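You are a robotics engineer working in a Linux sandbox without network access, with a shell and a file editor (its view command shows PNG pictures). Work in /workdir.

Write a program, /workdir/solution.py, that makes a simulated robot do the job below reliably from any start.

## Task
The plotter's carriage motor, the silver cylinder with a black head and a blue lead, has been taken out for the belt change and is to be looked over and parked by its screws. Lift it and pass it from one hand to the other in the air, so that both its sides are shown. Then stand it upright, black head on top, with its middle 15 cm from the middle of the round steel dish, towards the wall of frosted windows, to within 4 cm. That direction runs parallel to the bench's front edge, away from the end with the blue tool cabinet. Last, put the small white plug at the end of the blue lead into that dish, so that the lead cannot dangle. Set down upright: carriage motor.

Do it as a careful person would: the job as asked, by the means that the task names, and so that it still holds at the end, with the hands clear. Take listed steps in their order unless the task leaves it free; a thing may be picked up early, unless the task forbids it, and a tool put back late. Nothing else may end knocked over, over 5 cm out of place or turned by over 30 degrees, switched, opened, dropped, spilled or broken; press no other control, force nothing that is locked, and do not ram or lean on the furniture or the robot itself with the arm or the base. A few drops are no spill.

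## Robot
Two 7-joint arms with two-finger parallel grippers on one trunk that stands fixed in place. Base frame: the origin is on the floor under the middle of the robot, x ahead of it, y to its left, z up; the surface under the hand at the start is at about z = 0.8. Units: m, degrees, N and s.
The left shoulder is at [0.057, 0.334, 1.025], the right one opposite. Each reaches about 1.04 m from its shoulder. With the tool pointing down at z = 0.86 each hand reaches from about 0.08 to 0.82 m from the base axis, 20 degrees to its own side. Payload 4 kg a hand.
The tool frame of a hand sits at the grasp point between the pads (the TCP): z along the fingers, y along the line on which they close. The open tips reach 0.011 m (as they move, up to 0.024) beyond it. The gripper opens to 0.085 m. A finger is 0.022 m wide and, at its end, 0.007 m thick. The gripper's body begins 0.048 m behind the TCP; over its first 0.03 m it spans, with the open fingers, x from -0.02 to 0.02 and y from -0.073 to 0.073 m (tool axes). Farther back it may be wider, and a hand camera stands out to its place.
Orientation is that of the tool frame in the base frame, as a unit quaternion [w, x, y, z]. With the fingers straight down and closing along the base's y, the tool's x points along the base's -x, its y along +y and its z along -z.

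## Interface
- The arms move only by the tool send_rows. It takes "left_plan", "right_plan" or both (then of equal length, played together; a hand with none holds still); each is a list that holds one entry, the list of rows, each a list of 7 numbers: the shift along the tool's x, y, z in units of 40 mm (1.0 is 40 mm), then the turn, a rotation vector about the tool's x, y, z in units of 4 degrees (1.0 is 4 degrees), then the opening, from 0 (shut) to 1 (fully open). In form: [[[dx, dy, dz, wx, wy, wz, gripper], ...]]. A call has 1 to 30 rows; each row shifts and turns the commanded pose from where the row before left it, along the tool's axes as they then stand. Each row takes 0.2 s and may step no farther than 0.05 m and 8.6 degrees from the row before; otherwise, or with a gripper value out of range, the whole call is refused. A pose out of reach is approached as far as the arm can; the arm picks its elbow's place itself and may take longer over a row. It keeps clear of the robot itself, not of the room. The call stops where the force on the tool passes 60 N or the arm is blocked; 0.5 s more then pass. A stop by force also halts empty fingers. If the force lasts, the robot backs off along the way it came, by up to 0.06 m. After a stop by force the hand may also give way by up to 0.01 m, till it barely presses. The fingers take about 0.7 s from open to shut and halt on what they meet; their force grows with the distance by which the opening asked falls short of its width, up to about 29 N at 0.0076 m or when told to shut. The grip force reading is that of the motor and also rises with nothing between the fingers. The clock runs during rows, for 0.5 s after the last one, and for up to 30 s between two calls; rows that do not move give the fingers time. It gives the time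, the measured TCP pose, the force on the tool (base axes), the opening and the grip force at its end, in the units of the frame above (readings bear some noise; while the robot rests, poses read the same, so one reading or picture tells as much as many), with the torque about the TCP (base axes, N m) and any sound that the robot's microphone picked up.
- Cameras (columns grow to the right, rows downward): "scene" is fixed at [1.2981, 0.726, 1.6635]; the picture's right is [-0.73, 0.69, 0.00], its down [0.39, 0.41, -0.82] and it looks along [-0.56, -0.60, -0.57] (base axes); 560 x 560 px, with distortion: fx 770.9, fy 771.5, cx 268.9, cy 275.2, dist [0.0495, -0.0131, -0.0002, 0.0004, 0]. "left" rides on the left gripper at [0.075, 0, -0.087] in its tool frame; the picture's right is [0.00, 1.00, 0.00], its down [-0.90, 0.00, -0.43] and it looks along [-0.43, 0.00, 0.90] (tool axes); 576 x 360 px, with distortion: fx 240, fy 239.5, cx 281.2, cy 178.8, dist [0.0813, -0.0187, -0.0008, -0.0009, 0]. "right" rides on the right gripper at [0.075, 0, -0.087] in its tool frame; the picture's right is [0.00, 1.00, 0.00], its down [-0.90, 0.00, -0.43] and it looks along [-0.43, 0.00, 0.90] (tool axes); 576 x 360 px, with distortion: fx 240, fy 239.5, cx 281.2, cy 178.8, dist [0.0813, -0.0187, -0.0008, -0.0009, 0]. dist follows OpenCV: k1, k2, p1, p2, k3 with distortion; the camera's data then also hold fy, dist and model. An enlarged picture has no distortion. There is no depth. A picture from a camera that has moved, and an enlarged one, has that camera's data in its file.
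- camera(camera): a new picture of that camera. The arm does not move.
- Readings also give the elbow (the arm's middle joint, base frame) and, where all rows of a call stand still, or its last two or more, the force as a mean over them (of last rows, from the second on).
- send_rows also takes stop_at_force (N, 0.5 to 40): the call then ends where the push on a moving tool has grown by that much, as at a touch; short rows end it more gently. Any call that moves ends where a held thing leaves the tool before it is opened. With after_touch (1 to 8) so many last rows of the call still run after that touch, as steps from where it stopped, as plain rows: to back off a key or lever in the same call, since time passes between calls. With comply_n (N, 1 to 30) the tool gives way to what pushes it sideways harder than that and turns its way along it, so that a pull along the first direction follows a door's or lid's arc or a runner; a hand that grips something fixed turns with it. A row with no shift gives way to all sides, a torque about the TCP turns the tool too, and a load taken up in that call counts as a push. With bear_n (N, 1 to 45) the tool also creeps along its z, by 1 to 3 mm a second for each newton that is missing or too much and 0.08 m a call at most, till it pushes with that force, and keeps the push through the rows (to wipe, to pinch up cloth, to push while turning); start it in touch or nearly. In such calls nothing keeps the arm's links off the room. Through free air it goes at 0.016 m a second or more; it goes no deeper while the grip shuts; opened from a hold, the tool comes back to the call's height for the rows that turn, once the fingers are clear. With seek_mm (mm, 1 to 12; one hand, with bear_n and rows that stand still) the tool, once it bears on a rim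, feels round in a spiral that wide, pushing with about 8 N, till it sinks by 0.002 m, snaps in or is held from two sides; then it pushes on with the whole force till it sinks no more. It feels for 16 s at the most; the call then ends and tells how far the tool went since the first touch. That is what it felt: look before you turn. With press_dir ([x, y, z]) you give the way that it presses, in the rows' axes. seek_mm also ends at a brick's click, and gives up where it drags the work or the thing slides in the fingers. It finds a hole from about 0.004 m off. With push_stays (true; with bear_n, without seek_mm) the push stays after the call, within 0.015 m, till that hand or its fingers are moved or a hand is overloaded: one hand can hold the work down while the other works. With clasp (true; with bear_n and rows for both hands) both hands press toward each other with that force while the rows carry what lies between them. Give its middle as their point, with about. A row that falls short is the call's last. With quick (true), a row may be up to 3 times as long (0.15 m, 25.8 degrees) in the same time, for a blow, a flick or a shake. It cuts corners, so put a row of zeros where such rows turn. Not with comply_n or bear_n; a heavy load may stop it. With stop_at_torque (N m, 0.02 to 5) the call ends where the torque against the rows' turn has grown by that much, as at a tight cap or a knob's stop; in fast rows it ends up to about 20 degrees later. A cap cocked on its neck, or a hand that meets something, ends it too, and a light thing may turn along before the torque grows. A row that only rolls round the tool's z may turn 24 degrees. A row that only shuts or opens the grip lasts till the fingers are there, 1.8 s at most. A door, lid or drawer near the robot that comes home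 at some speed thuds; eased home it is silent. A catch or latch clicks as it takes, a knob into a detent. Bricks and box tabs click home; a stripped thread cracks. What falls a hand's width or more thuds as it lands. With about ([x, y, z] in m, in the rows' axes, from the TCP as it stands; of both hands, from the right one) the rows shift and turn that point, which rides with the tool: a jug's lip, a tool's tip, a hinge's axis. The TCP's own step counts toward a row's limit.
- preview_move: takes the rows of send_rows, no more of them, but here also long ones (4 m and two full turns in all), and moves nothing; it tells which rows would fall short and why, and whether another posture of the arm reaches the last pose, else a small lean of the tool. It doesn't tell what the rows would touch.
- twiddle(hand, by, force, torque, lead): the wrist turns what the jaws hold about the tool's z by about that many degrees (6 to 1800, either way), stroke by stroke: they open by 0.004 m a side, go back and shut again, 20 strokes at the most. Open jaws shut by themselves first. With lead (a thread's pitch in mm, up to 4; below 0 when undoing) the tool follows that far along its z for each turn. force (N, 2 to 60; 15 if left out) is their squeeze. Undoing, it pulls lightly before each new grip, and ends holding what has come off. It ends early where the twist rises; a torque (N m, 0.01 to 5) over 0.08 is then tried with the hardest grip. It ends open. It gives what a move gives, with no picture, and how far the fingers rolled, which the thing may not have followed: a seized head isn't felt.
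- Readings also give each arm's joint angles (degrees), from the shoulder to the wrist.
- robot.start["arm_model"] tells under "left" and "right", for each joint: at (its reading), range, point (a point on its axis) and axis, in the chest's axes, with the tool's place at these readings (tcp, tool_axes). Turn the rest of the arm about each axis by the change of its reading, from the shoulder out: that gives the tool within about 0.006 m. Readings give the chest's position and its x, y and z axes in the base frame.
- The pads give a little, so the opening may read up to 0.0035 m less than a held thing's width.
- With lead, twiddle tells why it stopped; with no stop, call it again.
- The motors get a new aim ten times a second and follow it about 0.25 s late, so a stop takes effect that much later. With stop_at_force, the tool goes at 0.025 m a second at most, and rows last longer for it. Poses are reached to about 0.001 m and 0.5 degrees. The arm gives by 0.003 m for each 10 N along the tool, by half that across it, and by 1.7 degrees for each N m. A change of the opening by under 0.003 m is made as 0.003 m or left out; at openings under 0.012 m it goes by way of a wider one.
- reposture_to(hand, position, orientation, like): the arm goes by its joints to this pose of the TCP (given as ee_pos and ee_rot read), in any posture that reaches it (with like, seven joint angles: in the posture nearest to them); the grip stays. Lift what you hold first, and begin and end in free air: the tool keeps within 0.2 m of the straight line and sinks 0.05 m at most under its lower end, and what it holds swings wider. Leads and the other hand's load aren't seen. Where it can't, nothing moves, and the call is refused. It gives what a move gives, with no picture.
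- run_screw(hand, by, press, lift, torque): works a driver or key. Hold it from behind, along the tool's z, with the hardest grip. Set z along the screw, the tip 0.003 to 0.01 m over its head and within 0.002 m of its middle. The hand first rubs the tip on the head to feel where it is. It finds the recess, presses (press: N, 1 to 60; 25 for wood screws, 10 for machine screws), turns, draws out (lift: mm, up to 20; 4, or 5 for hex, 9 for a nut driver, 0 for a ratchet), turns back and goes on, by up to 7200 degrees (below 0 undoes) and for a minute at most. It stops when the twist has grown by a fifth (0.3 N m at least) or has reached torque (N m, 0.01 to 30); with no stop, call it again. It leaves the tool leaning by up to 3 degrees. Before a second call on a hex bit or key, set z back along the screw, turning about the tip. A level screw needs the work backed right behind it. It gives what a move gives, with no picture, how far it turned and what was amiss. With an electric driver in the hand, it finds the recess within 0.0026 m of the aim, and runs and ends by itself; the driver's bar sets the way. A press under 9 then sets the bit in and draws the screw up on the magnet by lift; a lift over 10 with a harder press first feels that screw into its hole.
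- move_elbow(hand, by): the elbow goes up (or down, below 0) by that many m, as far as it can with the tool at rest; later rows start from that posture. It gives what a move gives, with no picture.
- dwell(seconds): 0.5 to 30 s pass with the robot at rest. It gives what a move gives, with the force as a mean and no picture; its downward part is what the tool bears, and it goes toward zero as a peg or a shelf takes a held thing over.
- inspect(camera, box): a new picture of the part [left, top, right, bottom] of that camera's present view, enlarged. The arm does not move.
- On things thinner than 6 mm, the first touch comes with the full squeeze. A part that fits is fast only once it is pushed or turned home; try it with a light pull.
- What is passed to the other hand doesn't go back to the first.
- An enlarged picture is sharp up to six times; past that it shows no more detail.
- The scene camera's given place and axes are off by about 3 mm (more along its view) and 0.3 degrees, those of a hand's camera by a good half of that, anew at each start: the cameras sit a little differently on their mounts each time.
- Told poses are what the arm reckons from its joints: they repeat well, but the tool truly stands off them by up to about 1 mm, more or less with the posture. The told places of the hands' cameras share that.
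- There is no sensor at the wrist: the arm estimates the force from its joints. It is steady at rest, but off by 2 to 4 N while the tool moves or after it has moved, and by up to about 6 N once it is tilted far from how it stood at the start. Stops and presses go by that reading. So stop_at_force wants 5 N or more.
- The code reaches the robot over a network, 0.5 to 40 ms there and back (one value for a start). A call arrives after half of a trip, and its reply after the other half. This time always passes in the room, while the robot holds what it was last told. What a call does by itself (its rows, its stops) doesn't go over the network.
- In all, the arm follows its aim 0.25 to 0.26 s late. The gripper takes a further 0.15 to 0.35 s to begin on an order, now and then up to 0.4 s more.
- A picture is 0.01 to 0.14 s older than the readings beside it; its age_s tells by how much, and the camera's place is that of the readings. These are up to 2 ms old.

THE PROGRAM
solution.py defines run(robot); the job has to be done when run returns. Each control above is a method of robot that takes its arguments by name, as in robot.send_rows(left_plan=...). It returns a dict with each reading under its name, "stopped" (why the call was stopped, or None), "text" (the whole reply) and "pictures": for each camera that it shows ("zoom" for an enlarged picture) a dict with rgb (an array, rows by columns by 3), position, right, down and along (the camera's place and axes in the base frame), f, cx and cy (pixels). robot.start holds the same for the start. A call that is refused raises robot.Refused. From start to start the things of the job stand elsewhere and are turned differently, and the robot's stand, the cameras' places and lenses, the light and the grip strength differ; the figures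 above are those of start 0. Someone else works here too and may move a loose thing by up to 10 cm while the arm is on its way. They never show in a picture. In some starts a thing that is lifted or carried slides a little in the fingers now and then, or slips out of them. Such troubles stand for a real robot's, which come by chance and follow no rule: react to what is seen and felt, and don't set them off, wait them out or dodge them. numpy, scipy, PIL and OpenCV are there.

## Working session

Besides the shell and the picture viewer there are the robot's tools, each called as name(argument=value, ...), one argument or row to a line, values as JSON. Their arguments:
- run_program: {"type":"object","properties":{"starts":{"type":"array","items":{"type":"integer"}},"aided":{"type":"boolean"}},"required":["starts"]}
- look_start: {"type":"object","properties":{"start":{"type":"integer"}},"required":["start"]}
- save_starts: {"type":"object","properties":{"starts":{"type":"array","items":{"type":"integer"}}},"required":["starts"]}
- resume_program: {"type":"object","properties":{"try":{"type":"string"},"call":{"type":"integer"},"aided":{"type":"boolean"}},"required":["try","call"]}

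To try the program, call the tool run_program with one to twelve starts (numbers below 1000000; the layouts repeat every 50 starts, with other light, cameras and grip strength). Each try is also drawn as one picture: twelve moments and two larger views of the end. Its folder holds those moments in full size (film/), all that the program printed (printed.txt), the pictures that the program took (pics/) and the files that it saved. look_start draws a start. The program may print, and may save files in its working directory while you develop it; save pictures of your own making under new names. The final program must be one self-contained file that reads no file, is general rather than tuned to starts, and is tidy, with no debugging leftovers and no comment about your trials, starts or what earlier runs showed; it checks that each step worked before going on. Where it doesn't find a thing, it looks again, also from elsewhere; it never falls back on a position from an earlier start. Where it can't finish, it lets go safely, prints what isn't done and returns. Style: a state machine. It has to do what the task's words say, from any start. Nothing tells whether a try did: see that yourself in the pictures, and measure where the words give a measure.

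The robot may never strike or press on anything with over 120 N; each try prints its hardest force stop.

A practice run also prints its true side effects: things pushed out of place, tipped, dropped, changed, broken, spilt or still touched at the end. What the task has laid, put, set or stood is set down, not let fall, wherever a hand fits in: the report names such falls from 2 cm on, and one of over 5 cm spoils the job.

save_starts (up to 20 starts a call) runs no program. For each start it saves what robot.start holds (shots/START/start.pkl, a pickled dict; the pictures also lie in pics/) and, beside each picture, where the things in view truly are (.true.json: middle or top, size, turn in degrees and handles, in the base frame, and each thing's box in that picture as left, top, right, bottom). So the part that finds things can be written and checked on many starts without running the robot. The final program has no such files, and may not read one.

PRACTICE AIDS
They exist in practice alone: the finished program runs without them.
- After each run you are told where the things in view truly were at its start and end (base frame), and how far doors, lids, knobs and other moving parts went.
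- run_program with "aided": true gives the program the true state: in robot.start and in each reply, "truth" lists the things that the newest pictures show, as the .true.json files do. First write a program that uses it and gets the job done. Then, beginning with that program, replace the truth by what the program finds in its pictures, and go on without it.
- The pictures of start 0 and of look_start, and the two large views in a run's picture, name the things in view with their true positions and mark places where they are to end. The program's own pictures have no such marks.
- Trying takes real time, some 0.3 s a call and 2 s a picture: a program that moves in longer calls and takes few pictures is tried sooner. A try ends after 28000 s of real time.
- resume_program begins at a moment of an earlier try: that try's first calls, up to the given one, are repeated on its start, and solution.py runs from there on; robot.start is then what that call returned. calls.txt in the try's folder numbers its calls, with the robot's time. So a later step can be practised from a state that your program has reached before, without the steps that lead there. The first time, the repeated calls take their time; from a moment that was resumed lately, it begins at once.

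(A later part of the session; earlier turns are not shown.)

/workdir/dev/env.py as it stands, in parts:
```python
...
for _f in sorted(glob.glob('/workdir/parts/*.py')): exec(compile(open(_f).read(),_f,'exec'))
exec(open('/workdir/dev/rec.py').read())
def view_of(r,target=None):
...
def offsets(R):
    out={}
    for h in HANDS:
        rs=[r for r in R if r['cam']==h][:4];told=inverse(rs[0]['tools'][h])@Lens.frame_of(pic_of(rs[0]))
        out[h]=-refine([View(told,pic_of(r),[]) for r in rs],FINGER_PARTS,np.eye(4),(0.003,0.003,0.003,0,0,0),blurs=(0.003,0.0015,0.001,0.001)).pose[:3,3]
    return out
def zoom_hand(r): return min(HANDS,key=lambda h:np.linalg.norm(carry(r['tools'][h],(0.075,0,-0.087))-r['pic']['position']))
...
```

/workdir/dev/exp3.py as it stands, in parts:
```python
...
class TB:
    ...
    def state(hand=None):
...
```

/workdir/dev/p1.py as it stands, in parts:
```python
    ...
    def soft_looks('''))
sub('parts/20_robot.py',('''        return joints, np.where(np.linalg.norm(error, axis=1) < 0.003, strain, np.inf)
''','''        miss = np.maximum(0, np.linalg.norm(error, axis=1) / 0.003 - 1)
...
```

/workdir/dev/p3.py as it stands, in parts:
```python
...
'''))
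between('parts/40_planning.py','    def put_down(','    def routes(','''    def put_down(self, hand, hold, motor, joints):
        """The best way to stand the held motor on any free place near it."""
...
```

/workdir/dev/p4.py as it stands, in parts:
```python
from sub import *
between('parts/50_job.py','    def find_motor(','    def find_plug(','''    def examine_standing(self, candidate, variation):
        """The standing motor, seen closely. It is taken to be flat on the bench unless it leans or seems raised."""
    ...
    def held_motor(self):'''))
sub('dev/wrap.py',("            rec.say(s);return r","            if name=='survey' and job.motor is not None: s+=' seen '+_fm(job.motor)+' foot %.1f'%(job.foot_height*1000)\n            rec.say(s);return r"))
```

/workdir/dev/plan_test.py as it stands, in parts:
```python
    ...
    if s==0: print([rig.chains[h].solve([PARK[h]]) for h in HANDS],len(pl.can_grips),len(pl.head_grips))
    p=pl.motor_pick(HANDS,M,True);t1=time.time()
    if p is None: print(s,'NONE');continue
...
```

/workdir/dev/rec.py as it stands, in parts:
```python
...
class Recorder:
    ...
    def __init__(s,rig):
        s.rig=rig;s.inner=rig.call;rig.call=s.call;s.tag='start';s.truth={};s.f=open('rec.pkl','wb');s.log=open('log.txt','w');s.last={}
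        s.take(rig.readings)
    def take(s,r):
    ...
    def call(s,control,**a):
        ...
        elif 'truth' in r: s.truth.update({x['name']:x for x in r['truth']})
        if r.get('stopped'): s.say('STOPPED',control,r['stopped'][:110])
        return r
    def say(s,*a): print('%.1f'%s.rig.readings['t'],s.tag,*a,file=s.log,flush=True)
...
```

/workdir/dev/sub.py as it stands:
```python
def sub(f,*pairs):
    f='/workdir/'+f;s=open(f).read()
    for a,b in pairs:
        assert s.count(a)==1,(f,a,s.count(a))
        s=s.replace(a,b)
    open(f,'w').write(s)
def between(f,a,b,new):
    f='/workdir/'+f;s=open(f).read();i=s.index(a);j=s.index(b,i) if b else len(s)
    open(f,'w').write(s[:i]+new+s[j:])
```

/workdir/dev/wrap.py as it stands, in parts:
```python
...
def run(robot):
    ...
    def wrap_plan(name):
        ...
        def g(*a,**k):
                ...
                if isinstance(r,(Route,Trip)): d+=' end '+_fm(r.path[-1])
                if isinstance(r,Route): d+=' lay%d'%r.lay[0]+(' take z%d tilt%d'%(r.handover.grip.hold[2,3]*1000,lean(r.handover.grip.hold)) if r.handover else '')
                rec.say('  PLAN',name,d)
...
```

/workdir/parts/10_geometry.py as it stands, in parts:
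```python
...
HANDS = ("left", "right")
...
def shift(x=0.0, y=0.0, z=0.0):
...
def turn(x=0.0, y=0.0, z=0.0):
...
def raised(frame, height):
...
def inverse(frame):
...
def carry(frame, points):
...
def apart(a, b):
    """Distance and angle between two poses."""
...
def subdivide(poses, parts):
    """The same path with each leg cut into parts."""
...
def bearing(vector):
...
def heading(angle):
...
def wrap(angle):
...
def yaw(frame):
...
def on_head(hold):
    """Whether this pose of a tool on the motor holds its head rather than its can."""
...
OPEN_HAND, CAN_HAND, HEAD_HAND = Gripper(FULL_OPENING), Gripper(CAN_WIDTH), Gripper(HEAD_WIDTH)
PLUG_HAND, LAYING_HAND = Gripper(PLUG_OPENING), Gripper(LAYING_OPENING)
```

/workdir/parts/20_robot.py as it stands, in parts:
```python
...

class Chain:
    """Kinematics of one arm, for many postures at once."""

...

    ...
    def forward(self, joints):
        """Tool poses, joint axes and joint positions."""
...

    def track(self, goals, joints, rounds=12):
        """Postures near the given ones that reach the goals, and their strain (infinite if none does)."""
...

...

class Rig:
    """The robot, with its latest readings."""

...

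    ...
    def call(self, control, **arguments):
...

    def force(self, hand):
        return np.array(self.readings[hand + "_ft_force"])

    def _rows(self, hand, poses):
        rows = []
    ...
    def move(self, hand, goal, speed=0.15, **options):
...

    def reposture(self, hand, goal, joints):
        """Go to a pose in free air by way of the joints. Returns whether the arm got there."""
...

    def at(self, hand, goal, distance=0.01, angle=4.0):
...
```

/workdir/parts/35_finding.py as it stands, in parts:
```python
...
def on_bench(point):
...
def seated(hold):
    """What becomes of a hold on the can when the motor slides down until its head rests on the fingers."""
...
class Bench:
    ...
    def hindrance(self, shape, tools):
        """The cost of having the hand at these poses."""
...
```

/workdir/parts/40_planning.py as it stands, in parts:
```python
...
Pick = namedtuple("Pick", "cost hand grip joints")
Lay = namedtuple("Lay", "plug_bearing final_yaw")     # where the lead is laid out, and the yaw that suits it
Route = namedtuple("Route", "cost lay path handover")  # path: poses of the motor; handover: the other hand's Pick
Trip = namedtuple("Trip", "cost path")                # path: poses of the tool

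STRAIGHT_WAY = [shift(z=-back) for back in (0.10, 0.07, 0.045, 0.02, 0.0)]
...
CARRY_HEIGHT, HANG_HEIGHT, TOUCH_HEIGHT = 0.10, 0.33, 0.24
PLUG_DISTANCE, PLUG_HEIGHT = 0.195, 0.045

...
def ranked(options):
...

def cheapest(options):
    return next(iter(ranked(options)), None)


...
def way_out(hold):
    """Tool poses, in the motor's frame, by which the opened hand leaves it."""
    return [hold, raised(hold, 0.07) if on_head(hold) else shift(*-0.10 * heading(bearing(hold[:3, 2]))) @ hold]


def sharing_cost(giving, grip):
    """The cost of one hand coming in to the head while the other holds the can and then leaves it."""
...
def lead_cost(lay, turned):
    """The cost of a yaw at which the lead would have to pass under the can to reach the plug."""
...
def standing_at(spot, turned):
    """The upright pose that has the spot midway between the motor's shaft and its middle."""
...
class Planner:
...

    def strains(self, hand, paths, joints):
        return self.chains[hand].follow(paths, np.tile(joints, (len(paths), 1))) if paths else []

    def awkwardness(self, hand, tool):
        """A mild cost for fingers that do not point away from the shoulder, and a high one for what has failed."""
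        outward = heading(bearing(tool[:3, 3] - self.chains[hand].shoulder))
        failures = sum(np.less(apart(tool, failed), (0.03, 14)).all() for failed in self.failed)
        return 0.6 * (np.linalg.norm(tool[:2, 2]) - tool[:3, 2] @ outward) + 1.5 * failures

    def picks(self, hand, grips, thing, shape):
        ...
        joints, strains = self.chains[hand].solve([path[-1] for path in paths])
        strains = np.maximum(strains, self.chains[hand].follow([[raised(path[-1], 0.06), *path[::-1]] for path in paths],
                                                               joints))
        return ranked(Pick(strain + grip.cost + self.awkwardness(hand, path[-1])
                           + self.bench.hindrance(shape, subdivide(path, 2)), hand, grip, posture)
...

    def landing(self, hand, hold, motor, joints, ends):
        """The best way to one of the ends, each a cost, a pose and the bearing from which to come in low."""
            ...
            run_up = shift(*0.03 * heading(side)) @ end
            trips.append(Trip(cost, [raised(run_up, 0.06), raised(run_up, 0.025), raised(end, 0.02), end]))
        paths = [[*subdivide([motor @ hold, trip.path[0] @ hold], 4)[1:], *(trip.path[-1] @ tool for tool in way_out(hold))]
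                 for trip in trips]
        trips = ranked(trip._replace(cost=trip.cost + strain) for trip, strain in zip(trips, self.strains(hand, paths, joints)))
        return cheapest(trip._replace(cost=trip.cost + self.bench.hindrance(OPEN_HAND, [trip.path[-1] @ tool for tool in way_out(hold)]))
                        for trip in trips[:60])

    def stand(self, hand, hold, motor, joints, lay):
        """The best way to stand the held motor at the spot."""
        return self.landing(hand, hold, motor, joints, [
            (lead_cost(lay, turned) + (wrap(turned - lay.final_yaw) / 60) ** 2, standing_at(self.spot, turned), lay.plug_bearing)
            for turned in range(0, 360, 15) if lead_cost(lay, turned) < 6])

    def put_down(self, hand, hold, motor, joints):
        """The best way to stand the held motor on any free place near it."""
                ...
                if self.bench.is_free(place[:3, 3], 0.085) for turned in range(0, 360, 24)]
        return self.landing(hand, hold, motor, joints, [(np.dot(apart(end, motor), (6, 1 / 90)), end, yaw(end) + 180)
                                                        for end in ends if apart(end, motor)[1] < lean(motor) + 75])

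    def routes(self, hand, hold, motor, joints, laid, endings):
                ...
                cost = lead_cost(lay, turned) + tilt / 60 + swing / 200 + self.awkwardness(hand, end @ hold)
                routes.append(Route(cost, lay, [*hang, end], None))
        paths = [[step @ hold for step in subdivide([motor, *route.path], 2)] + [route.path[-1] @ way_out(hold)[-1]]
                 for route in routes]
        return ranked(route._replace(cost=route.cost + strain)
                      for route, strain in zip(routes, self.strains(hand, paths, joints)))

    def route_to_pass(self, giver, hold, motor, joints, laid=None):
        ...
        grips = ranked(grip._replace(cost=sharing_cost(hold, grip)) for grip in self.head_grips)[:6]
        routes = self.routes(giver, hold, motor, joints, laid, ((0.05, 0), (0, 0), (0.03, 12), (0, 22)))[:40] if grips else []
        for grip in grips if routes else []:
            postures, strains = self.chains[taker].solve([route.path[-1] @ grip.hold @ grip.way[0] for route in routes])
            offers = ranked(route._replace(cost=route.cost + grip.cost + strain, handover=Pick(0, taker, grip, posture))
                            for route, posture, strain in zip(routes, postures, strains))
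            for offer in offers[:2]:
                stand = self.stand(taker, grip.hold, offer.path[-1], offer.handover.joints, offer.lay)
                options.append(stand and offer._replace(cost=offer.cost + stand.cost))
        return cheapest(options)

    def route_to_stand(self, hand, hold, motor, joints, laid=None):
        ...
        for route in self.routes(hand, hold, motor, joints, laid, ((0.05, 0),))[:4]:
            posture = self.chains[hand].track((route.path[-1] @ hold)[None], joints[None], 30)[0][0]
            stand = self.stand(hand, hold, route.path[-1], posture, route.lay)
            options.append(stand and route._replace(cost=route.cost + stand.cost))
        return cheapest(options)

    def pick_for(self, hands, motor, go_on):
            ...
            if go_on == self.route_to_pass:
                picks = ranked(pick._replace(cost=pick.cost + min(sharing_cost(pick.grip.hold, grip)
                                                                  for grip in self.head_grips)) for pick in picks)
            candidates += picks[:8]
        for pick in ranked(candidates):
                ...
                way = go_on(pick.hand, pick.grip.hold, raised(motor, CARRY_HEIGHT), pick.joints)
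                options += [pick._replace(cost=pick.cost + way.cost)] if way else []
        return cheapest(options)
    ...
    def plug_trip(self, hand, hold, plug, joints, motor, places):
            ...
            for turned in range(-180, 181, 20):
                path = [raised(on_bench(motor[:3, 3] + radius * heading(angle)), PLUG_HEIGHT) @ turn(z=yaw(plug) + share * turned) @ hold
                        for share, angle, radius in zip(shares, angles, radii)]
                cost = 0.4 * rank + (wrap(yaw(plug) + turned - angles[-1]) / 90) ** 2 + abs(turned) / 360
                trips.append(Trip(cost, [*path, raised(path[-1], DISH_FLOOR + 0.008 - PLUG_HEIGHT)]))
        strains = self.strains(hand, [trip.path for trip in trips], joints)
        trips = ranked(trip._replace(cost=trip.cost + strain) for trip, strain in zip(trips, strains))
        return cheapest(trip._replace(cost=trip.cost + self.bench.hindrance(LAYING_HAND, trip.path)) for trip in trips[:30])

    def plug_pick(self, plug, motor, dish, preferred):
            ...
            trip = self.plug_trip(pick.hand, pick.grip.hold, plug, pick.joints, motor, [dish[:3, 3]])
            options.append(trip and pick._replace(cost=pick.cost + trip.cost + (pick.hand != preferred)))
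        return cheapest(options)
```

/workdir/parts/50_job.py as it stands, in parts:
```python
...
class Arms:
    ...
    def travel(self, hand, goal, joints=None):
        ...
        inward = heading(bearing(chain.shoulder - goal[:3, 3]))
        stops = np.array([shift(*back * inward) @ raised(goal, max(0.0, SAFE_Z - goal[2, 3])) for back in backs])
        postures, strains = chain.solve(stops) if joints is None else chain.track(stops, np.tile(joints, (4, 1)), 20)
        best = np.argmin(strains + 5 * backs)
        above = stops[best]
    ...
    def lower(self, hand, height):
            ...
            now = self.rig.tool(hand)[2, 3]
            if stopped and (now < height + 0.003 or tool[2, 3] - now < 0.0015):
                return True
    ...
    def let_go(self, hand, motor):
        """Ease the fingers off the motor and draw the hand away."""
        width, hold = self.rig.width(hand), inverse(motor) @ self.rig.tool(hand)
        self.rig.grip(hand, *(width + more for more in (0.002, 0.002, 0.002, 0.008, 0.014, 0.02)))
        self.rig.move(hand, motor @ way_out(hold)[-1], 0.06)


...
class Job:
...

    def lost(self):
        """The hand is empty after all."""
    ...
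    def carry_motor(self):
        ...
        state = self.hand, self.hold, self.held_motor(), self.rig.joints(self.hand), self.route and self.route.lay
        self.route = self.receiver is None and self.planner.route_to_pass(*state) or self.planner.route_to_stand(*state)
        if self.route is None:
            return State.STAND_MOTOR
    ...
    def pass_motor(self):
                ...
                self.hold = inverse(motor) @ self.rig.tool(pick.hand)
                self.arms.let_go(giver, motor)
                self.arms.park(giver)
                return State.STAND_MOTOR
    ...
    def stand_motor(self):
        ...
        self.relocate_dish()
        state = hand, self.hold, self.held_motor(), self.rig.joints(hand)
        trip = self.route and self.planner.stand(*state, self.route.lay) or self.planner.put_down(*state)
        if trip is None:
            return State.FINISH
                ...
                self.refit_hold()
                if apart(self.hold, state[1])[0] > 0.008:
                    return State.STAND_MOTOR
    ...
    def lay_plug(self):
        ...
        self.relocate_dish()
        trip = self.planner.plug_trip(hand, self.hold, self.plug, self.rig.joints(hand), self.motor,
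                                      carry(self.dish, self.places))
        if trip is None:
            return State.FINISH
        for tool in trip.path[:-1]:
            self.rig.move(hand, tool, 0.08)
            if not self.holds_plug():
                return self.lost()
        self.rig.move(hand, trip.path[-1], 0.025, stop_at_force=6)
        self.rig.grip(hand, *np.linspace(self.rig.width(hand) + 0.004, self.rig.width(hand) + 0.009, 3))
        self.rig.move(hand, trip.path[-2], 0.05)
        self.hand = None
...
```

View /workdir/view/a.png

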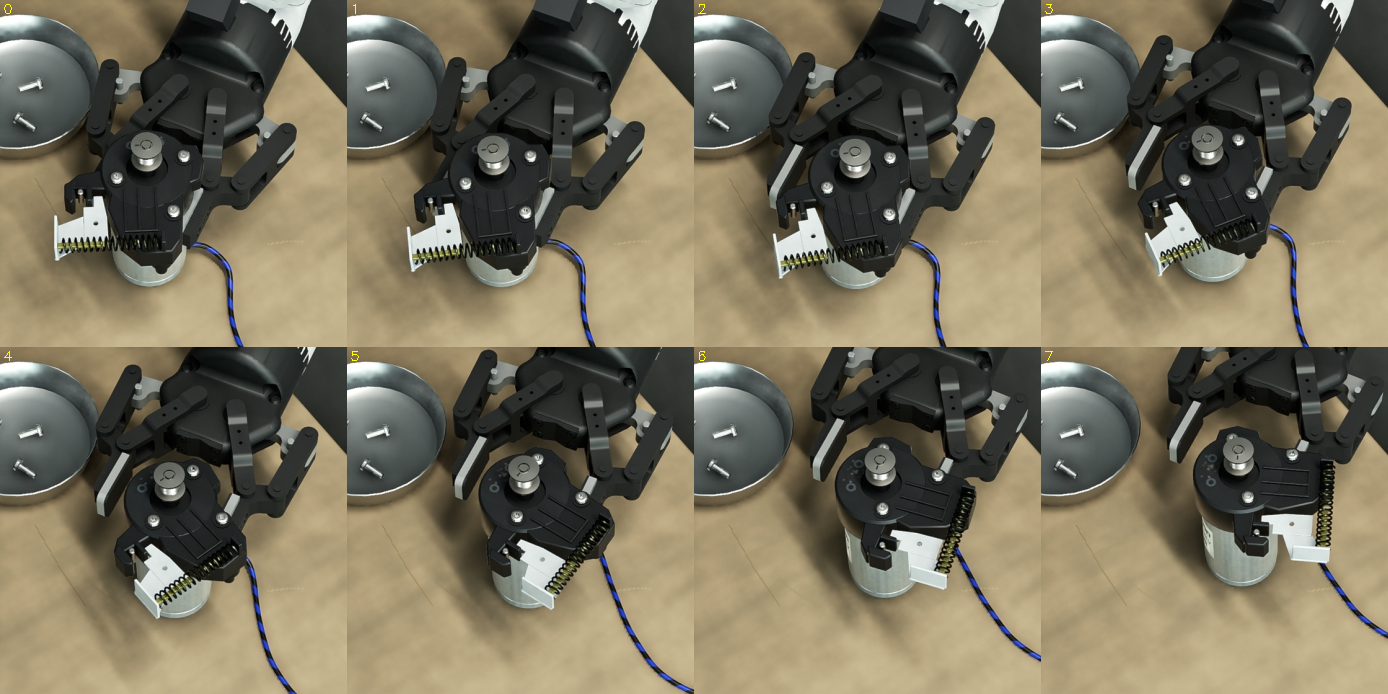

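```bash
cd /workdir/dev && cat > p5.py <<'EOF'
from sub import *
between('parts/20_robot.py','    def track(','class Rig:','''    def track(self, goals, joints, rounds, pull=np.zeros(7)):
        """Postures near the given ones that reach the goals, and their strain (infinite if none does)."""
        for _ in range(rounds):
            tools, axes, pivots = self.forward(joints)
            error = offsets(tools, goals) * (1, 1, 1, 0.25, 0.25, 0.25)
            slopes = np.concatenate([np.cross(axes, tools[:, None, :3, 3] - pivots), 0.25 * axes], 2)
            stiffness = slopes @ slopes.transpose(0, 2, 1) + np.diag(pull + 4e-4)
            drive = slopes @ error[..., None] + (pull * (self.REST - joints))[..., None]
            step = np.linalg.solve(stiffness, drive)[..., 0]
            step /= np.maximum(1, np.abs(step).max(1, keepdims=True) / 0.5)
            joints = np.clip(joints + step, self.low + 0.05, self.high - 0.05)
        near_limits = (np.maximum(0, 1 - np.minimum(joints - self.low, self.high - joints) / 0.45) ** 2).sum(1)
        straight_wrist = np.maximum(0, 1 - np.abs(joints[:, 5]) / 0.35) ** 2
        low_elbow = np.maximum(0, 1.25 - pivots[:, 3, 2])
        miss = np.maximum(0, np.linalg.norm(error, axis=1) / 0.003 - 1)
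        return joints, np.where(miss < 2, near_limits + 2 * straight_wrist + 6 * low_elbow + 2 * miss, np.inf)

    def solve(self, goals):
        """The least strained posture for each goal, and that strain."""
        goals, count = np.asarray(goals), len(self.SEEDS)
        joints, strain = self.track(np.repeat(goals, count, 0), np.tile(self.SEEDS, (len(goals), 1)), 30, self.PULL)
        best = strain.reshape(-1, count).argmin(1) + count * np.arange(len(goals))
        return joints[best], strain[best]

    def follow(self, paths, joints):
        """The postures after straight moves along each path, all of equal length, and the worst strain on the way."""
        joints, worst = np.broadcast_to(joints, (len(paths), 7)), np.zeros(len(paths))
        tools = self.forward(joints)[0] if paths else None
        for goals in zip(*paths):
            legs = offsets(tools, np.array(goals))
            steps = int(np.linalg.norm(legs * (1, 1, 1, 0.25, 0.25, 0.25), axis=1).max() / 0.04) + 1
            for _ in range(steps):
                tools[:, :3, :3] = Rotation.from_rotvec(legs[:, 3:] / steps).as_matrix() @ tools[:, :3, :3]
                tools[:, :3, 3] += legs[:, :3] / steps
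                joints, strain = self.track(tools, joints, 4)
                worst = np.maximum(worst, strain)
        return joints, worst


''')
sub('parts/20_robot.py',('''class Chain:''','''def offsets(starts, goals):
    """The shifts and the rotation vectors, in radians, that take many poses to their goals."""
    twists = Rotation.from_matrix(goals[:, :3, :3] @ starts[:, :3, :3].transpose(0, 2, 1)).as_rotvec()
    return np.c_[goals[:, :3, 3] - starts[:, :3, 3], twists]


class Chain:'''),
('''    def force(self, hand):
        return np.array(self.readings[hand + "_ft_force"])

''',''),
('''    def reposture(self''','''    def falls_short(self, hand, path):
        """Whether the robot foresees that it could not follow these poses."""
        plan = {hand + "_plan": [self._rows(hand, [self.tool(hand), *path])]}
        return bool(self.robot.preview_move(**plan).get(hand + " hand would fall short"))

    def reposture(self'''))
sub('parts/40_planning.py',('''Route = namedtuple("Route", "cost lay path handover")  # path: poses of the motor; handover: the other hand's Pick
Trip = namedtuple("Trip", "cost path")                # path: poses of the tool
''','''Trip = namedtuple("Trip", "cost path")                # a path holds poses of the thing that is carried
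Route = namedtuple("Route", "cost path lay joints handover")    # joints at its end; the other hand's Pick there
'''),
('''    return [hold, raised(hold, 0.07) if on_head(hold) else shift(*-0.10 * heading(bearing(hold[:3, 2]))) @ hold]
''','''    if on_head(hold):
        return [hold, hold, raised(hold, 0.07)]
    below_head = raised(hold, -np.clip(hold[2, 3] - 0.05, 0, 0.012))
    return [hold, below_head, shift(*-0.10 * heading(bearing(hold[:3, 2]))) @ below_head]
'''),
('''def sharing_cost(''','''def tool_path(path, hold):
    """The poses of a tool that carries the motor along the path and then leaves it."""
    return [motor @ hold for motor in path] + [path[-1] @ tool for tool in way_out(hold)[1:]]


def sharing_cost('''),
('''    def strains(self, hand, paths, joints):
        return self.chains[hand].follow(paths, np.tile(joints, (len(paths), 1))) if paths else []

    def awkwardness(self, hand, tool):
        """A mild cost for fingers that do not point away from the shoulder, and a high one for what has failed."""
        outward = heading(bearing(tool[:3, 3] - self.chains[hand].shoulder))
        failures = sum(np.less(apart(tool, failed), (0.03, 14)).all() for failed in self.failed)
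        return 0.6 * (np.linalg.norm(tool[:2, 2]) - tool[:3, 2] @ outward) + 1.5 * failures
''','''    def mistrust(self, tool):
        """The cost of trying again what has failed."""
        return 1.5 * sum(np.less(apart(tool, failed), (0.06, 14)).all() for failed in self.failed)

    def awkwardness(self, hand, tool):
        """A mild cost for fingers that do not point away from the shoulder."""
        outward = heading(bearing(tool[:3, 3] - self.chains[hand].shoulder))
        return 0.6 * (np.linalg.norm(tool[:2, 2]) - tool[:3, 2] @ outward) + self.mistrust(tool)
'''),
('''        strains = np.maximum(strains, self.chains[hand].follow([[raised(path[-1], 0.06), *path[::-1]] for path in paths],
                                                               joints))
''','''        strains = np.maximum(strains, self.chains[hand].follow([path[::-1] for path in paths], joints)[1])
'''),
('''            trips.append(Trip(cost, [raised(run_up, 0.06), raised(run_up, 0.025), raised(end, 0.02), end]))
        paths = [[*subdivide([motor @ hold, trip.path[0] @ hold], 4)[1:], *(trip.path[-1] @ tool for tool in way_out(hold))]
                 for trip in trips]
        trips = ranked(trip._replace(cost=trip.cost + strain) for trip, strain in zip(trips, self.strains(hand, paths, joints)))
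        return cheapest(trip._replace(cost=trip.cost + self.bench.hindrance(OPEN_HAND, [trip.path[-1] @ tool for tool in way_out(hold)]))
                        for trip in trips[:60])
''','''            trips.append(Trip(cost + self.mistrust(end @ hold),
                              [raised(run_up, 0.06), raised(run_up, 0.025), raised(end, 0.02), end]))
        strains = self.chains[hand].follow([tool_path(trip.path, hold) for trip in trips], joints)[1]
        return cheapest(dearer(trip, self.bench.hindrance(OPEN_HAND, tool_path(trip.path[-1:], hold)))
                        for trip in ranked(map(dearer, trips, strains))[:60])
'''),
('''def cheapest(''','''def dearer(option, cost):
    return option._replace(cost=option.cost + cost)


def cheapest('''),
('def landing(self, hand, hold, motor, joints, ends):','def landing(self, hand, hold, joints, ends):'),
('''    def stand(self, hand, hold, motor, joints, lay):
        """The best way to stand the held motor at the spot."""
        return self.landing(hand, hold, motor, joints, [
            (lead_cost(lay, turned) + (wrap(turned - lay.final_yaw) / 60) ** 2, standing_at(self.spot, turned), lay.plug_bearing)
            for turned in range(0, 360, 15) if lead_cost(lay, turned) < 6])
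''','''    def stand(self, hand, hold, joints, lay):
        """The best way to stand the held motor at the spot."""
        costs = {turned: lead_cost(lay, turned) + (wrap(turned - lay.final_yaw) / 60) ** 2
                 for turned in range(0, 360, 15) if lead_cost(lay, turned) < 6}
        return self.landing(hand, hold, joints, [(cost, standing_at(self.spot, turned), lay.plug_bearing)
                                                 for turned, cost in costs.items()])
'''),
('''        return self.landing(hand, hold, motor, joints, [(np.dot(apart(end, motor), (6, 1 / 90)), end, yaw(end) + 180)
                                                        for end''','''        return self.landing(hand, hold, joints, [(np.dot(apart(end, motor), (6, 1 / 90)), end, yaw(end) + 180)
                                                 for end'''),
('''                routes.append(Route(cost, lay, [*hang, end], None))
        paths = [[step @ hold for step in subdivide([motor, *route.path], 2)] + [route.path[-1] @ way_out(hold)[-1]]
                 for route in routes]
        return ranked(route._replace(cost=route.cost + strain)
                      for route, strain in zip(routes, self.strains(hand, paths, joints)))
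''','''                routes.append(Route(cost, [*hang, end], lay, None, None))
        postures, strains = self.chains[hand].follow([tool_path(route.path, hold) for route in routes], joints)
        return ranked(dearer(route, strain)._replace(joints=posture)
                      for route, posture, strain in zip(routes, postures, strains))
'''),
('''        routes = self.routes(giver, hold, motor, joints, laid, ((0.05, 0), (0, 0), (0.03, 12), (0, 22)))[:40] if grips else []
''','''        routes = self.routes(giver, hold, motor, joints, laid, PASSING_PLACES)[:40] if grips else []
'''),
('''PLUG_DISTANCE, PLUG_HEIGHT''','''PASSING_PLACES = ((0.05, 0), (0, 0), (0.03, 12), (0, 22))
PLUG_DISTANCE, PLUG_HEIGHT'''),
('''            postures, strains = self.chains[taker].solve([route.path[-1] @ grip.hold @ grip.way[0] for route in routes])
            offers = ranked(route._replace(cost=route.cost + grip.cost + strain, handover=Pick(0, taker, grip, posture))
                            for route, posture, strain in zip(routes, postures, strains))
            for offer in offers[:2]:
                stand = self.stand(taker, grip.hold, offer.path[-1], offer.handover.joints, offer.lay)
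                options.append(stand and offer._replace(cost=offer.cost + stand.cost))
''','''            postures, strains = self.chains[taker].solve([route.path[-1] @ grip.hold @ grip.way[0] for route in routes])
            offers = ranked(dearer(route, grip.cost + strain)._replace(handover=Pick(0, taker, grip, posture))
                            for route, posture, strain in zip(routes, postures, strains))
            for offer in offers[:2]:
                stand = self.stand(taker, grip.hold, offer.handover.joints, offer.lay)
                options.append(stand and dearer(offer, stand.cost))
'''),
('''            posture = self.chains[hand].track((route.path[-1] @ hold)[None], joints[None], 30)[0][0]
            stand = self.stand(hand, hold, route.path[-1], posture, route.lay)
            options.append(stand and route._replace(cost=route.cost + stand.cost))
''','''            stand = self.stand(hand, hold, route.joints, route.lay)
            options.append(stand and dearer(route, stand.cost))
'''),
('''                picks = ranked(pick._replace(cost=pick.cost + min(sharing_cost(pick.grip.hold, grip)
                                                                  for grip in self.head_grips)) for pick in picks)
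''','''                picks = ranked(dearer(pick, min(sharing_cost(pick.grip.hold, grip) for grip in self.head_grips))
                               for pick in picks)
'''),
('options += [pick._replace(cost=pick.cost + way.cost)] if way else []','options += [dearer(pick, way.cost)] if way else []'),
('''                path = [raised(on_bench(motor[:3, 3] + radius * heading(angle)), PLUG_HEIGHT) @ turn(z=yaw(plug) + share * turned) @ hold
                        for share, angle, radius in zip(shares, angles, radii)]
''','''                path = [raised(on_bench(motor[:3, 3] + radius * heading(angle)), PLUG_HEIGHT)
                        @ turn(z=yaw(plug) + share * turned) for share, angle, radius in zip(shares, angles, radii)]
'''),
('''        strains = self.strains(hand, [trip.path for trip in trips], joints)
        trips = ranked(trip._replace(cost=trip.cost + strain) for trip, strain in zip(trips, strains))
        return cheapest(trip._replace(cost=trip.cost + self.bench.hindrance(LAYING_HAND, trip.path)) for trip in trips[:30])
''','''        strains = self.chains[hand].follow([trip.path @ hold for trip in trips], joints)[1]
        return cheapest(dearer(trip, self.mistrust(trip.path[-1] @ hold)
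                               + self.bench.hindrance(LAYING_HAND, trip.path @ hold))
                        for trip in ranked(map(dearer, trips, strains))[:30])
'''),
('options.append(trip and pick._replace(cost=pick.cost + trip.cost + (pick.hand != preferred)))','options.append(trip and dearer(pick, trip.cost + (pick.hand != preferred)))'))
sub('parts/50_job.py',('''        stops = np.array([shift(*back * inward) @ raised(goal, max(0.0, SAFE_Z - goal[2, 3])) for back in backs])
        postures, strains = chain.solve(stops) if joints is None else chain.track(stops, np.tile(joints, (4, 1)), 20)
''','''        stops = [shift(*back * inward) @ raised(goal, max(0.0, SAFE_Z - goal[2, 3])) for back in backs]
        postures, strains = chain.solve(stops) if joints is None else chain.follow([[goal, s] for s in stops], joints)
'''),
('now < height + 0.003','now < height + 0.006'),
('''        """Ease the fingers off the motor and draw the hand away."""
        width, hold = self.rig.width(hand), inverse(motor) @ self.rig.tool(hand)
        self.rig.grip(hand, *(width + more for more in (0.002, 0.002, 0.002, 0.008, 0.014, 0.02)))
        self.rig.move(hand, motor @ way_out(hold)[-1], 0.06)
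''','''        """Ease the fingers off the motor and draw the hand away. Returns the shift that it has not made."""
        width, (_, eased, out) = self.rig.width(hand), motor @ way_out(inverse(motor) @ self.rig.tool(hand))
        self.rig.grip(hand, *(width + more for more in (0.002, 0.002, 0.002, 0.005)))
        self.rig.move(hand, eased, 0.03)
        self.rig.grip(hand, *(width + more for more in (0.010, 0.015, 0.02)))
        self.rig.move(hand, out, 0.06)
        if not self.rig.at(hand, out):
            self.rig.call("move_elbow", hand=hand, by=0.3)
            self.rig.move(hand, out, 0.06)
        return (out - self.rig.tool(hand))[:3, 3]
'''),
('''                self.arms.let_go(giver, motor)
''','''                missing = self.arms.let_go(giver, motor)
                if np.linalg.norm(missing) > 0.02:
                    self.rig.move(self.hand, shift(*-missing) @ self.rig.tool(self.hand), 0.06)
'''),
('''    def lost(self):''','''    def vetted(self, plan, tools_of):
        """A way to carry what is held, planned anew while the robot foresees that its arm would fall short."""
        for _ in range(5):
            way = plan()
            if way is None or not self.rig.falls_short(self.hand, tools_of(way.path, self.hold)):
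                break
            self.planner.failed.append(way.path[-1] @ self.hold)
        return way

    def lost(self):'''),
('''        self.route = self.receiver is None and self.planner.route_to_pass(*state) or self.planner.route_to_stand(*state)
''','''        self.route = None if self.receiver else self.vetted(lambda: self.planner.route_to_pass(*state), tool_path)
        self.route = self.route or self.vetted(lambda: self.planner.route_to_stand(*state), tool_path)
'''),
('''        state = hand, self.hold, self.held_motor(), self.rig.joints(hand)
        trip = self.route and self.planner.stand(*state, self.route.lay) or self.planner.put_down(*state)
''','''        hold, joints = self.hold, self.rig.joints(hand)
        trip = self.route and self.vetted(lambda: self.planner.stand(hand, hold, joints, self.route.lay), tool_path)
        trip = trip or self.vetted(lambda: self.planner.put_down(hand, hold, self.held_motor(), joints), tool_path)
'''),
('apart(self.hold, state[1])[0]','apart(self.hold, hold)[0]'),
('''        trip = self.planner.plug_trip(hand, self.hold, self.plug, self.rig.joints(hand), self.motor,
                                      carry(self.dish, self.places))
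''','''        trip = self.vetted(lambda: self.planner.plug_trip(hand, self.hold, self.plug, self.rig.joints(hand),
                                                          self.motor, carry(self.dish, self.places)), np.matmul)
'''),
('''        for tool in trip.path[:-1]:
            self.rig.move(hand, tool, 0.08)''','''        *way, end = trip.path @ self.hold
        for tool in way:
            self.rig.move(hand, tool, 0.08)'''),
('self.rig.move(hand, trip.path[-1], 0.025, stop_at_force=6)','self.rig.move(hand, end, 0.025, stop_at_force=6)'),
('self.rig.move(hand, trip.path[-2], 0.05)','self.rig.move(hand, way[-1], 0.05)'))
sub('dev/rec.py',("        if r.get('stopped'):","""        for h in HANDS:
            j=r.get(h+'_joint angles');e=r.get(h+'_elbow')
            if j and control not in('camera','inspect') and (e[2]<1.12 or abs(j[2])>75 or max(map(abs,j))>170) and s.warned!=(s.tag,h): s.warned=(s.tag,h);s.say('POSTURE',h,np.round(j).astype(int).tolist(),e)
        if r.get('stopped'):"""),("s.last={}\n","s.last={};s.warned=0\n"))
sub('dev/wrap.py',("    pd=[0]\n","""    pd=[0];pm=robot.preview_move
    def fs(hand,path):
        r=pm(**{hand+'_plan':[job.rig._rows(hand,[job.rig.tool(hand),*path])]});x=Rig.falls_short(job.rig,hand,path)
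        if x or 'short' in r['text'] and not said: rec.say('  PREVIEW',x,r['text'][:200],{k:v for k,v in r.items() if 'short' in k});said.append(1)
        return x
    said=[];job.rig.falls_short=fs
"""),("' lay%d'%r.lay[0]","' lay%d j%s'%(r.lay[0],np.degrees(r.joints).astype(int).tolist())"))
between('dev/plan_test.py',"    p=pl.motor_pick(HANDS,M,True)",None,'''    p=pl.motor_pick(M,None);t1=time.time()
    if p is None: print(s,'NONE');continue
    r0=pl.route_to_pass(p.hand,p.grip.hold,raised(M,.1),p.joints)
    H=seated(p.grip.hold);Ms=raised(M,.1)@p.grip.hold@inverse(H);r2=pl.route_to_stand(p.hand,H,Ms,p.joints);q=None
    st=pl.stand(p.hand,H,r2.joints,r2.lay) if r2 else pl.put_down(p.hand,H,Ms,p.joints);q=st and pl.pick_for(HANDS,st.path[-1],pl.route_to_pass)
    f=lambda r:'%.1f'%r.cost if r else 'NONE'
    print(s,p.hand[0],'az%d'%(bearing(p.grip.hold[:3,2])%360),f(p),f(r0),'seated',f(r2),f(st),'re',f(q),'%.0fs |'%(t1-t0))
''')
EOF
python p5.py && nproc && (for k in 0 1 2 3; do python plan_test.py $(seq $k 4 39) > /tmp/pt$k.txt 2>&1 & done; wait; cat /tmp/pt?.txt | sort -n | paste - - )
```

```text
2
                              ~~~~~~~~~~~~~^^^^^^^^^^^^^^^^^^^^^	                              ~~~~~~~~~~~~~^^^^^^^^^^^^^^^^^^^^^
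                              ~~~~~~~~~~~~~^^^^^^^^^^^^^^^^^^^^^	                      ~~~~~~~~~~~~~~~~~~~~~~~^^^^^^^^^^^^^^^^^^^^^^^^^^^^^^
                      ~~~~~~~~~~~~~~~~~~~~~~~^^^^^^^^^^^^^^^^^^^^^^^^^^^^^^	                      ~~~~~~~~~~~~~~~~~~~~~~~^^^^^^^^^^^^^^^^^^^^^^^^^^^^^^
                     ~~~~~~~~~~^^^^^^^^^^^^^^^^^^^^^^^^^^^^^^^^^^^^^^^^^^^^^^^^^^^^^^^^^^^^^^^^^^^^^^^^^^^^^^^^^	                     ~~~~~~~~~~^^^^^^^^^^^^^^^^^^^^^^^^^^^^^^^^^^^^^^^^^^^^^^^^^^^^^^^^^^^^^^^^^^^^^^^^^^^^^^^^^
                     ~~~~~~~~~~^^^^^^^^^^^^^^^^^^^^^^^^^^^^^^^^^^^^^^^^^^^^^^^^^^^^^^^^^^^^^^^^^^^^^^^^^^^^^^^^^	                     ~~~~~~~~~~^^^^^^^^^^^^^^^^^^^^^^^^^^^^^^^^^^^^^^^^^^^^^^^^^^^^^^^^^^^^^^^^^^^^^^^^^^^^^^^^^
                    ~~~~~~~~~~~~~~~~~~~^^^^^^^^^^^	            ~~~~~~~^^^^^^^^^^^^^^
            ~~~~~~~^^^^^^^^^^^^^^	            ~~~~~~~^^^^^^^^^^^^^^
            ~~~~~~~^^^^^^^^^^^^^^	            ~~~~~~~~~~^^^^^^^^^^^^^^^^^^^^^^^^^^^^^^^^^^^^^^^^
            ~~~~~~~~~~^^^^^^^^^^^^^^^^^^^^^^^^^^^^^^^^^^^^^^^^	            ~~~~~~~~~~^^^^^^^^^^^^^^^^^^^^^^^^^^^^^^^^^^^^^^^^
    error = offsets(tools, goals) * (1, 1, 1, 0.25, 0.25, 0.25)	    error = offsets(tools, goals) * (1, 1, 1, 0.25, 0.25, 0.25)
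    error = offsets(tools, goals) * (1, 1, 1, 0.25, 0.25, 0.25)	    error = offsets(tools, goals) * (1, 1, 1, 0.25, 0.25, 0.25)
    if s==0: print([rig.chains[h].solve([PARK[h]]) for h in HANDS],len(pl.can_grips),len(pl.head_grips))	    joints, strain = self.track(np.repeat(goals, count, 0), np.tile(self.SEEDS, (len(goals), 1)), 30, self.PULL)
    joints, strain = self.track(np.repeat(goals, count, 0), np.tile(self.SEEDS, (len(goals), 1)), 30, self.PULL)	    joints, strain = self.track(np.repeat(goals, count, 0), np.tile(self.SEEDS, (len(goals), 1)), 30, self.PULL)
    joints, strain = self.track(np.repeat(goals, count, 0), np.tile(self.SEEDS, (len(goals), 1)), 30, self.PULL)	    joints, strains = self.chains[hand].solve([path[-1] for path in paths])
    joints, strains = self.chains[hand].solve([path[-1] for path in paths])	    joints, strains = self.chains[hand].solve([path[-1] for path in paths])
    p=pl.motor_pick(M,None);t1=time.time()	    p=pl.motor_pick(M,None);t1=time.time()
    p=pl.motor_pick(M,None);t1=time.time()	    picks = self.picks(hand, self.can_grips, motor, OPEN_HAND)[:30]
    picks = self.picks(hand, self.can_grips, motor, OPEN_HAND)[:30]	    picks = self.picks(hand, self.can_grips, motor, OPEN_HAND)[:30]
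    return next(filter(None, (self.pick_for(hands, motor, go_on) for hands, go_on in aims)), None)	    return next(filter(None, (self.pick_for(hands, motor, go_on) for hands, go_on in aims)), None)
    return next(filter(None, (self.pick_for(hands, motor, go_on) for hands, go_on in aims)), None)	    return next(filter(None, (self.pick_for(hands, motor, go_on) for hands, go_on in aims)), None)
    return next(filter(None, (self.pick_for(hands, motor, go_on) for hands, go_on in aims)), None)	    return next(filter(None, (self.pick_for(hands, motor, go_on) for hands, go_on in aims)), None)
  File "/workdir/dev/plan_test.py", line 13, in <module>	  File "/workdir/dev/plan_test.py", line 14, in <module>
  File "/workdir/dev/plan_test.py", line 14, in <module>	  File "/workdir/dev/plan_test.py", line 14, in <module>
  File "/workdir/parts/20_robot.py", line 41, in track	  File "/workdir/parts/20_robot.py", line 41, in track
  File "/workdir/parts/20_robot.py", line 41, in track	  File "/workdir/parts/20_robot.py", line 41, in track
  File "/workdir/parts/20_robot.py", line 57, in solve	  File "/workdir/parts/20_robot.py", line 57, in solve
  File "/workdir/parts/20_robot.py", line 57, in solve	  File "/workdir/parts/20_robot.py", line 57, in solve
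  File "/workdir/parts/40_planning.py", line 122, in picks	  File "/workdir/parts/40_planning.py", line 122, in picks
  File "/workdir/parts/40_planning.py", line 122, in picks	  File "/workdir/parts/40_planning.py", line 201, in pick_for
  File "/workdir/parts/40_planning.py", line 201, in pick_for	  File "/workdir/parts/40_planning.py", line 201, in pick_for
  File "/workdir/parts/40_planning.py", line 216, in <genexpr>	  File "/workdir/parts/40_planning.py", line 216, in <genexpr>
  File "/workdir/parts/40_planning.py", line 216, in <genexpr>	  File "/workdir/parts/40_planning.py", line 216, in motor_pick
  File "/workdir/parts/40_planning.py", line 216, in motor_pick	  File "/workdir/parts/40_planning.py", line 216, in motor_pick
Traceback (most recent call last):	Traceback (most recent call last):
Traceback (most recent call last):	Traceback (most recent call last):
TypeError: offsets() takes 1 positional argument but 2 were given	TypeError: offsets() takes 1 positional argument but 2 were given
TypeError: offsets() takes 1 positional argument but 2 were given	TypeError: offsets() takes 1 positional argument but 2 were given
```

```bash
cd /workdir; ls; ls dev parts; wc -l parts/*.py; cat dev/build.sh; cat dev/env.py; grep -n "offsets" dev/*.py parts/*.py
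```

```text
dev
parts
pics
runs
shots
solution.py
start0
view
dev:
base.py
build.sh
c1.py
c2.py
c3.py
c4.py
col.py
common.py
d1.py
d2.py
d3.py
drop.py
e1.py
e10.py
e11.py
e12.py
e2.py
e3.py
e4.py
e5.py
e6.py
e7.py
e8.py
e9.py
env.py
exp2.py
exp3.py
exp_lib.py
f1.py
f2.py
geo.py
geo2.py
geo3.py
geo4.py
k1.py
meas.py
meas2.py
meas3.py
p1.py
p2.py
p3.py
p4.py
p5.py
plan_test.py
probe.py
rec.py
show.py
sub.py
t1.py
v1.py
wrap.py

parts:
10_geometry.py
20_robot.py
30_views.py
32_fitting.py
33_eyes.py
35_finding.py
40_planning.py
50_job.py
  206 parts/10_geometry.py
  154 parts/20_robot.py
   99 parts/30_views.py
   87 parts/32_fitting.py
   44 parts/33_eyes.py
  193 parts/35_finding.py
  242 parts/40_planning.py
  451 parts/50_job.py
 1476 total
#!/bin/bash
cd /workdir
if [ "$1" = final ]; then cat parts/*.py > solution.py; else cat parts/*.py dev/rec.py dev/wrap.py ${1:+dev/$1.py} > solution.py; fi
python -c "import solution" && wc -l solution.py
import sys,time,glob;sys.path.insert(0,'/workdir/dev')
from common import *
for _f in sorted(glob.glob('/workdir/parts/*.py')): exec(compile(open(_f).read(),_f,'exec'))
exec(open('/workdir/dev/rec.py').read())
def view_of(r,target=None):
    p=pic_of(r);L=Lens(Lens.frame_of(p),p)
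    B=[carry(r['tools'][h],c) for h in HANDS for c in Gripper(min(r['widths'][h],0.085)).corners]
    if target is not None: B=[b for b in B if L.depth(b).mean()<max(0.05,L.depth(target))]
    v=View(L.frame,p,B);v.rgb=p['rgb'];return v
def sel(R,tag,cam=None): return [r for r in R if r['tag']==tag and cam in(None,r['cam'])]
def drawn(v,parts,M,im=None):
    im=(v.rgb if im is None else im).copy();o=Outline(v,parts,M)
    im[v.hidden]=im[v.hidden]//2+(40,0,40)
    for q,n,l in zip(v.project(carry(M,o.points)),o.normals,o.labels): cv2.line(im,tuple(np.rint(q).astype(int).tolist()),tuple(np.rint(q+3*n).astype(int).tolist()),[(255,0,0),(0,255,255),(0,255,0)][l],1)
    return im
def err(M,T,at=(0,0,0.097)):
    d=(carry(M,at)-carry(T,at))*1000;r=rotation_between(T,M);return np.r_[d,np.hypot(r[0],r[1]),r[2]]
np.set_printoptions(precision=1,suppress=True,linewidth=200)
def offsets(R):
    out={}
    for h in HANDS:
        rs=[r for r in R if r['cam']==h][:4];told=inverse(rs[0]['tools'][h])@Lens.frame_of(pic_of(rs[0]))
        out[h]=-refine([View(told,pic_of(r),[]) for r in rs],FINGER_PARTS,np.eye(4),(0.003,0.003,0.003,0,0,0),blurs=(0.003,0.0015,0.001,0.001)).pose[:3,3]
    return out
def zoom_hand(r): return min(HANDS,key=lambda h:np.linalg.norm(carry(r['tools'][h],(0.075,0,-0.087))-r['pic']['position']))
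def cal_view(r,off,target=None):
    v=view_of(r,target)
    if r['cam']!='scene': h=zoom_hand(r);v.frame[:3,3]+=r['tools'][h][:3,:3]@off[h]
    return v
dev/e10.py:3:    run=run.split('/')[-1];R=records(run);off=offsets(R);line=run[4:]
dev/env.py:19:def offsets(R):
dev/p5.py:6:            error = offsets(tools, goals) * (1, 1, 1, 0.25, 0.25, 0.25)
dev/p5.py:31:            legs = offsets(tools, np.array(goals))
dev/p5.py:42:sub('parts/20_robot.py',('''class Chain:''','''def offsets(starts, goals):
parts/20_robot.py:4:def offsets(starts, goals):
parts/20_robot.py:41:            error = offsets(tools, goals) * (1, 1, 1, 0.25, 0.25, 0.25)
parts/20_robot.py:66:            legs = offsets(tools, np.array(goals))
parts/40_planning.py:5:Grip = namedtuple("Grip", "cost hold way")            # a tool pose on a thing, and the offsets that lead in to it
```

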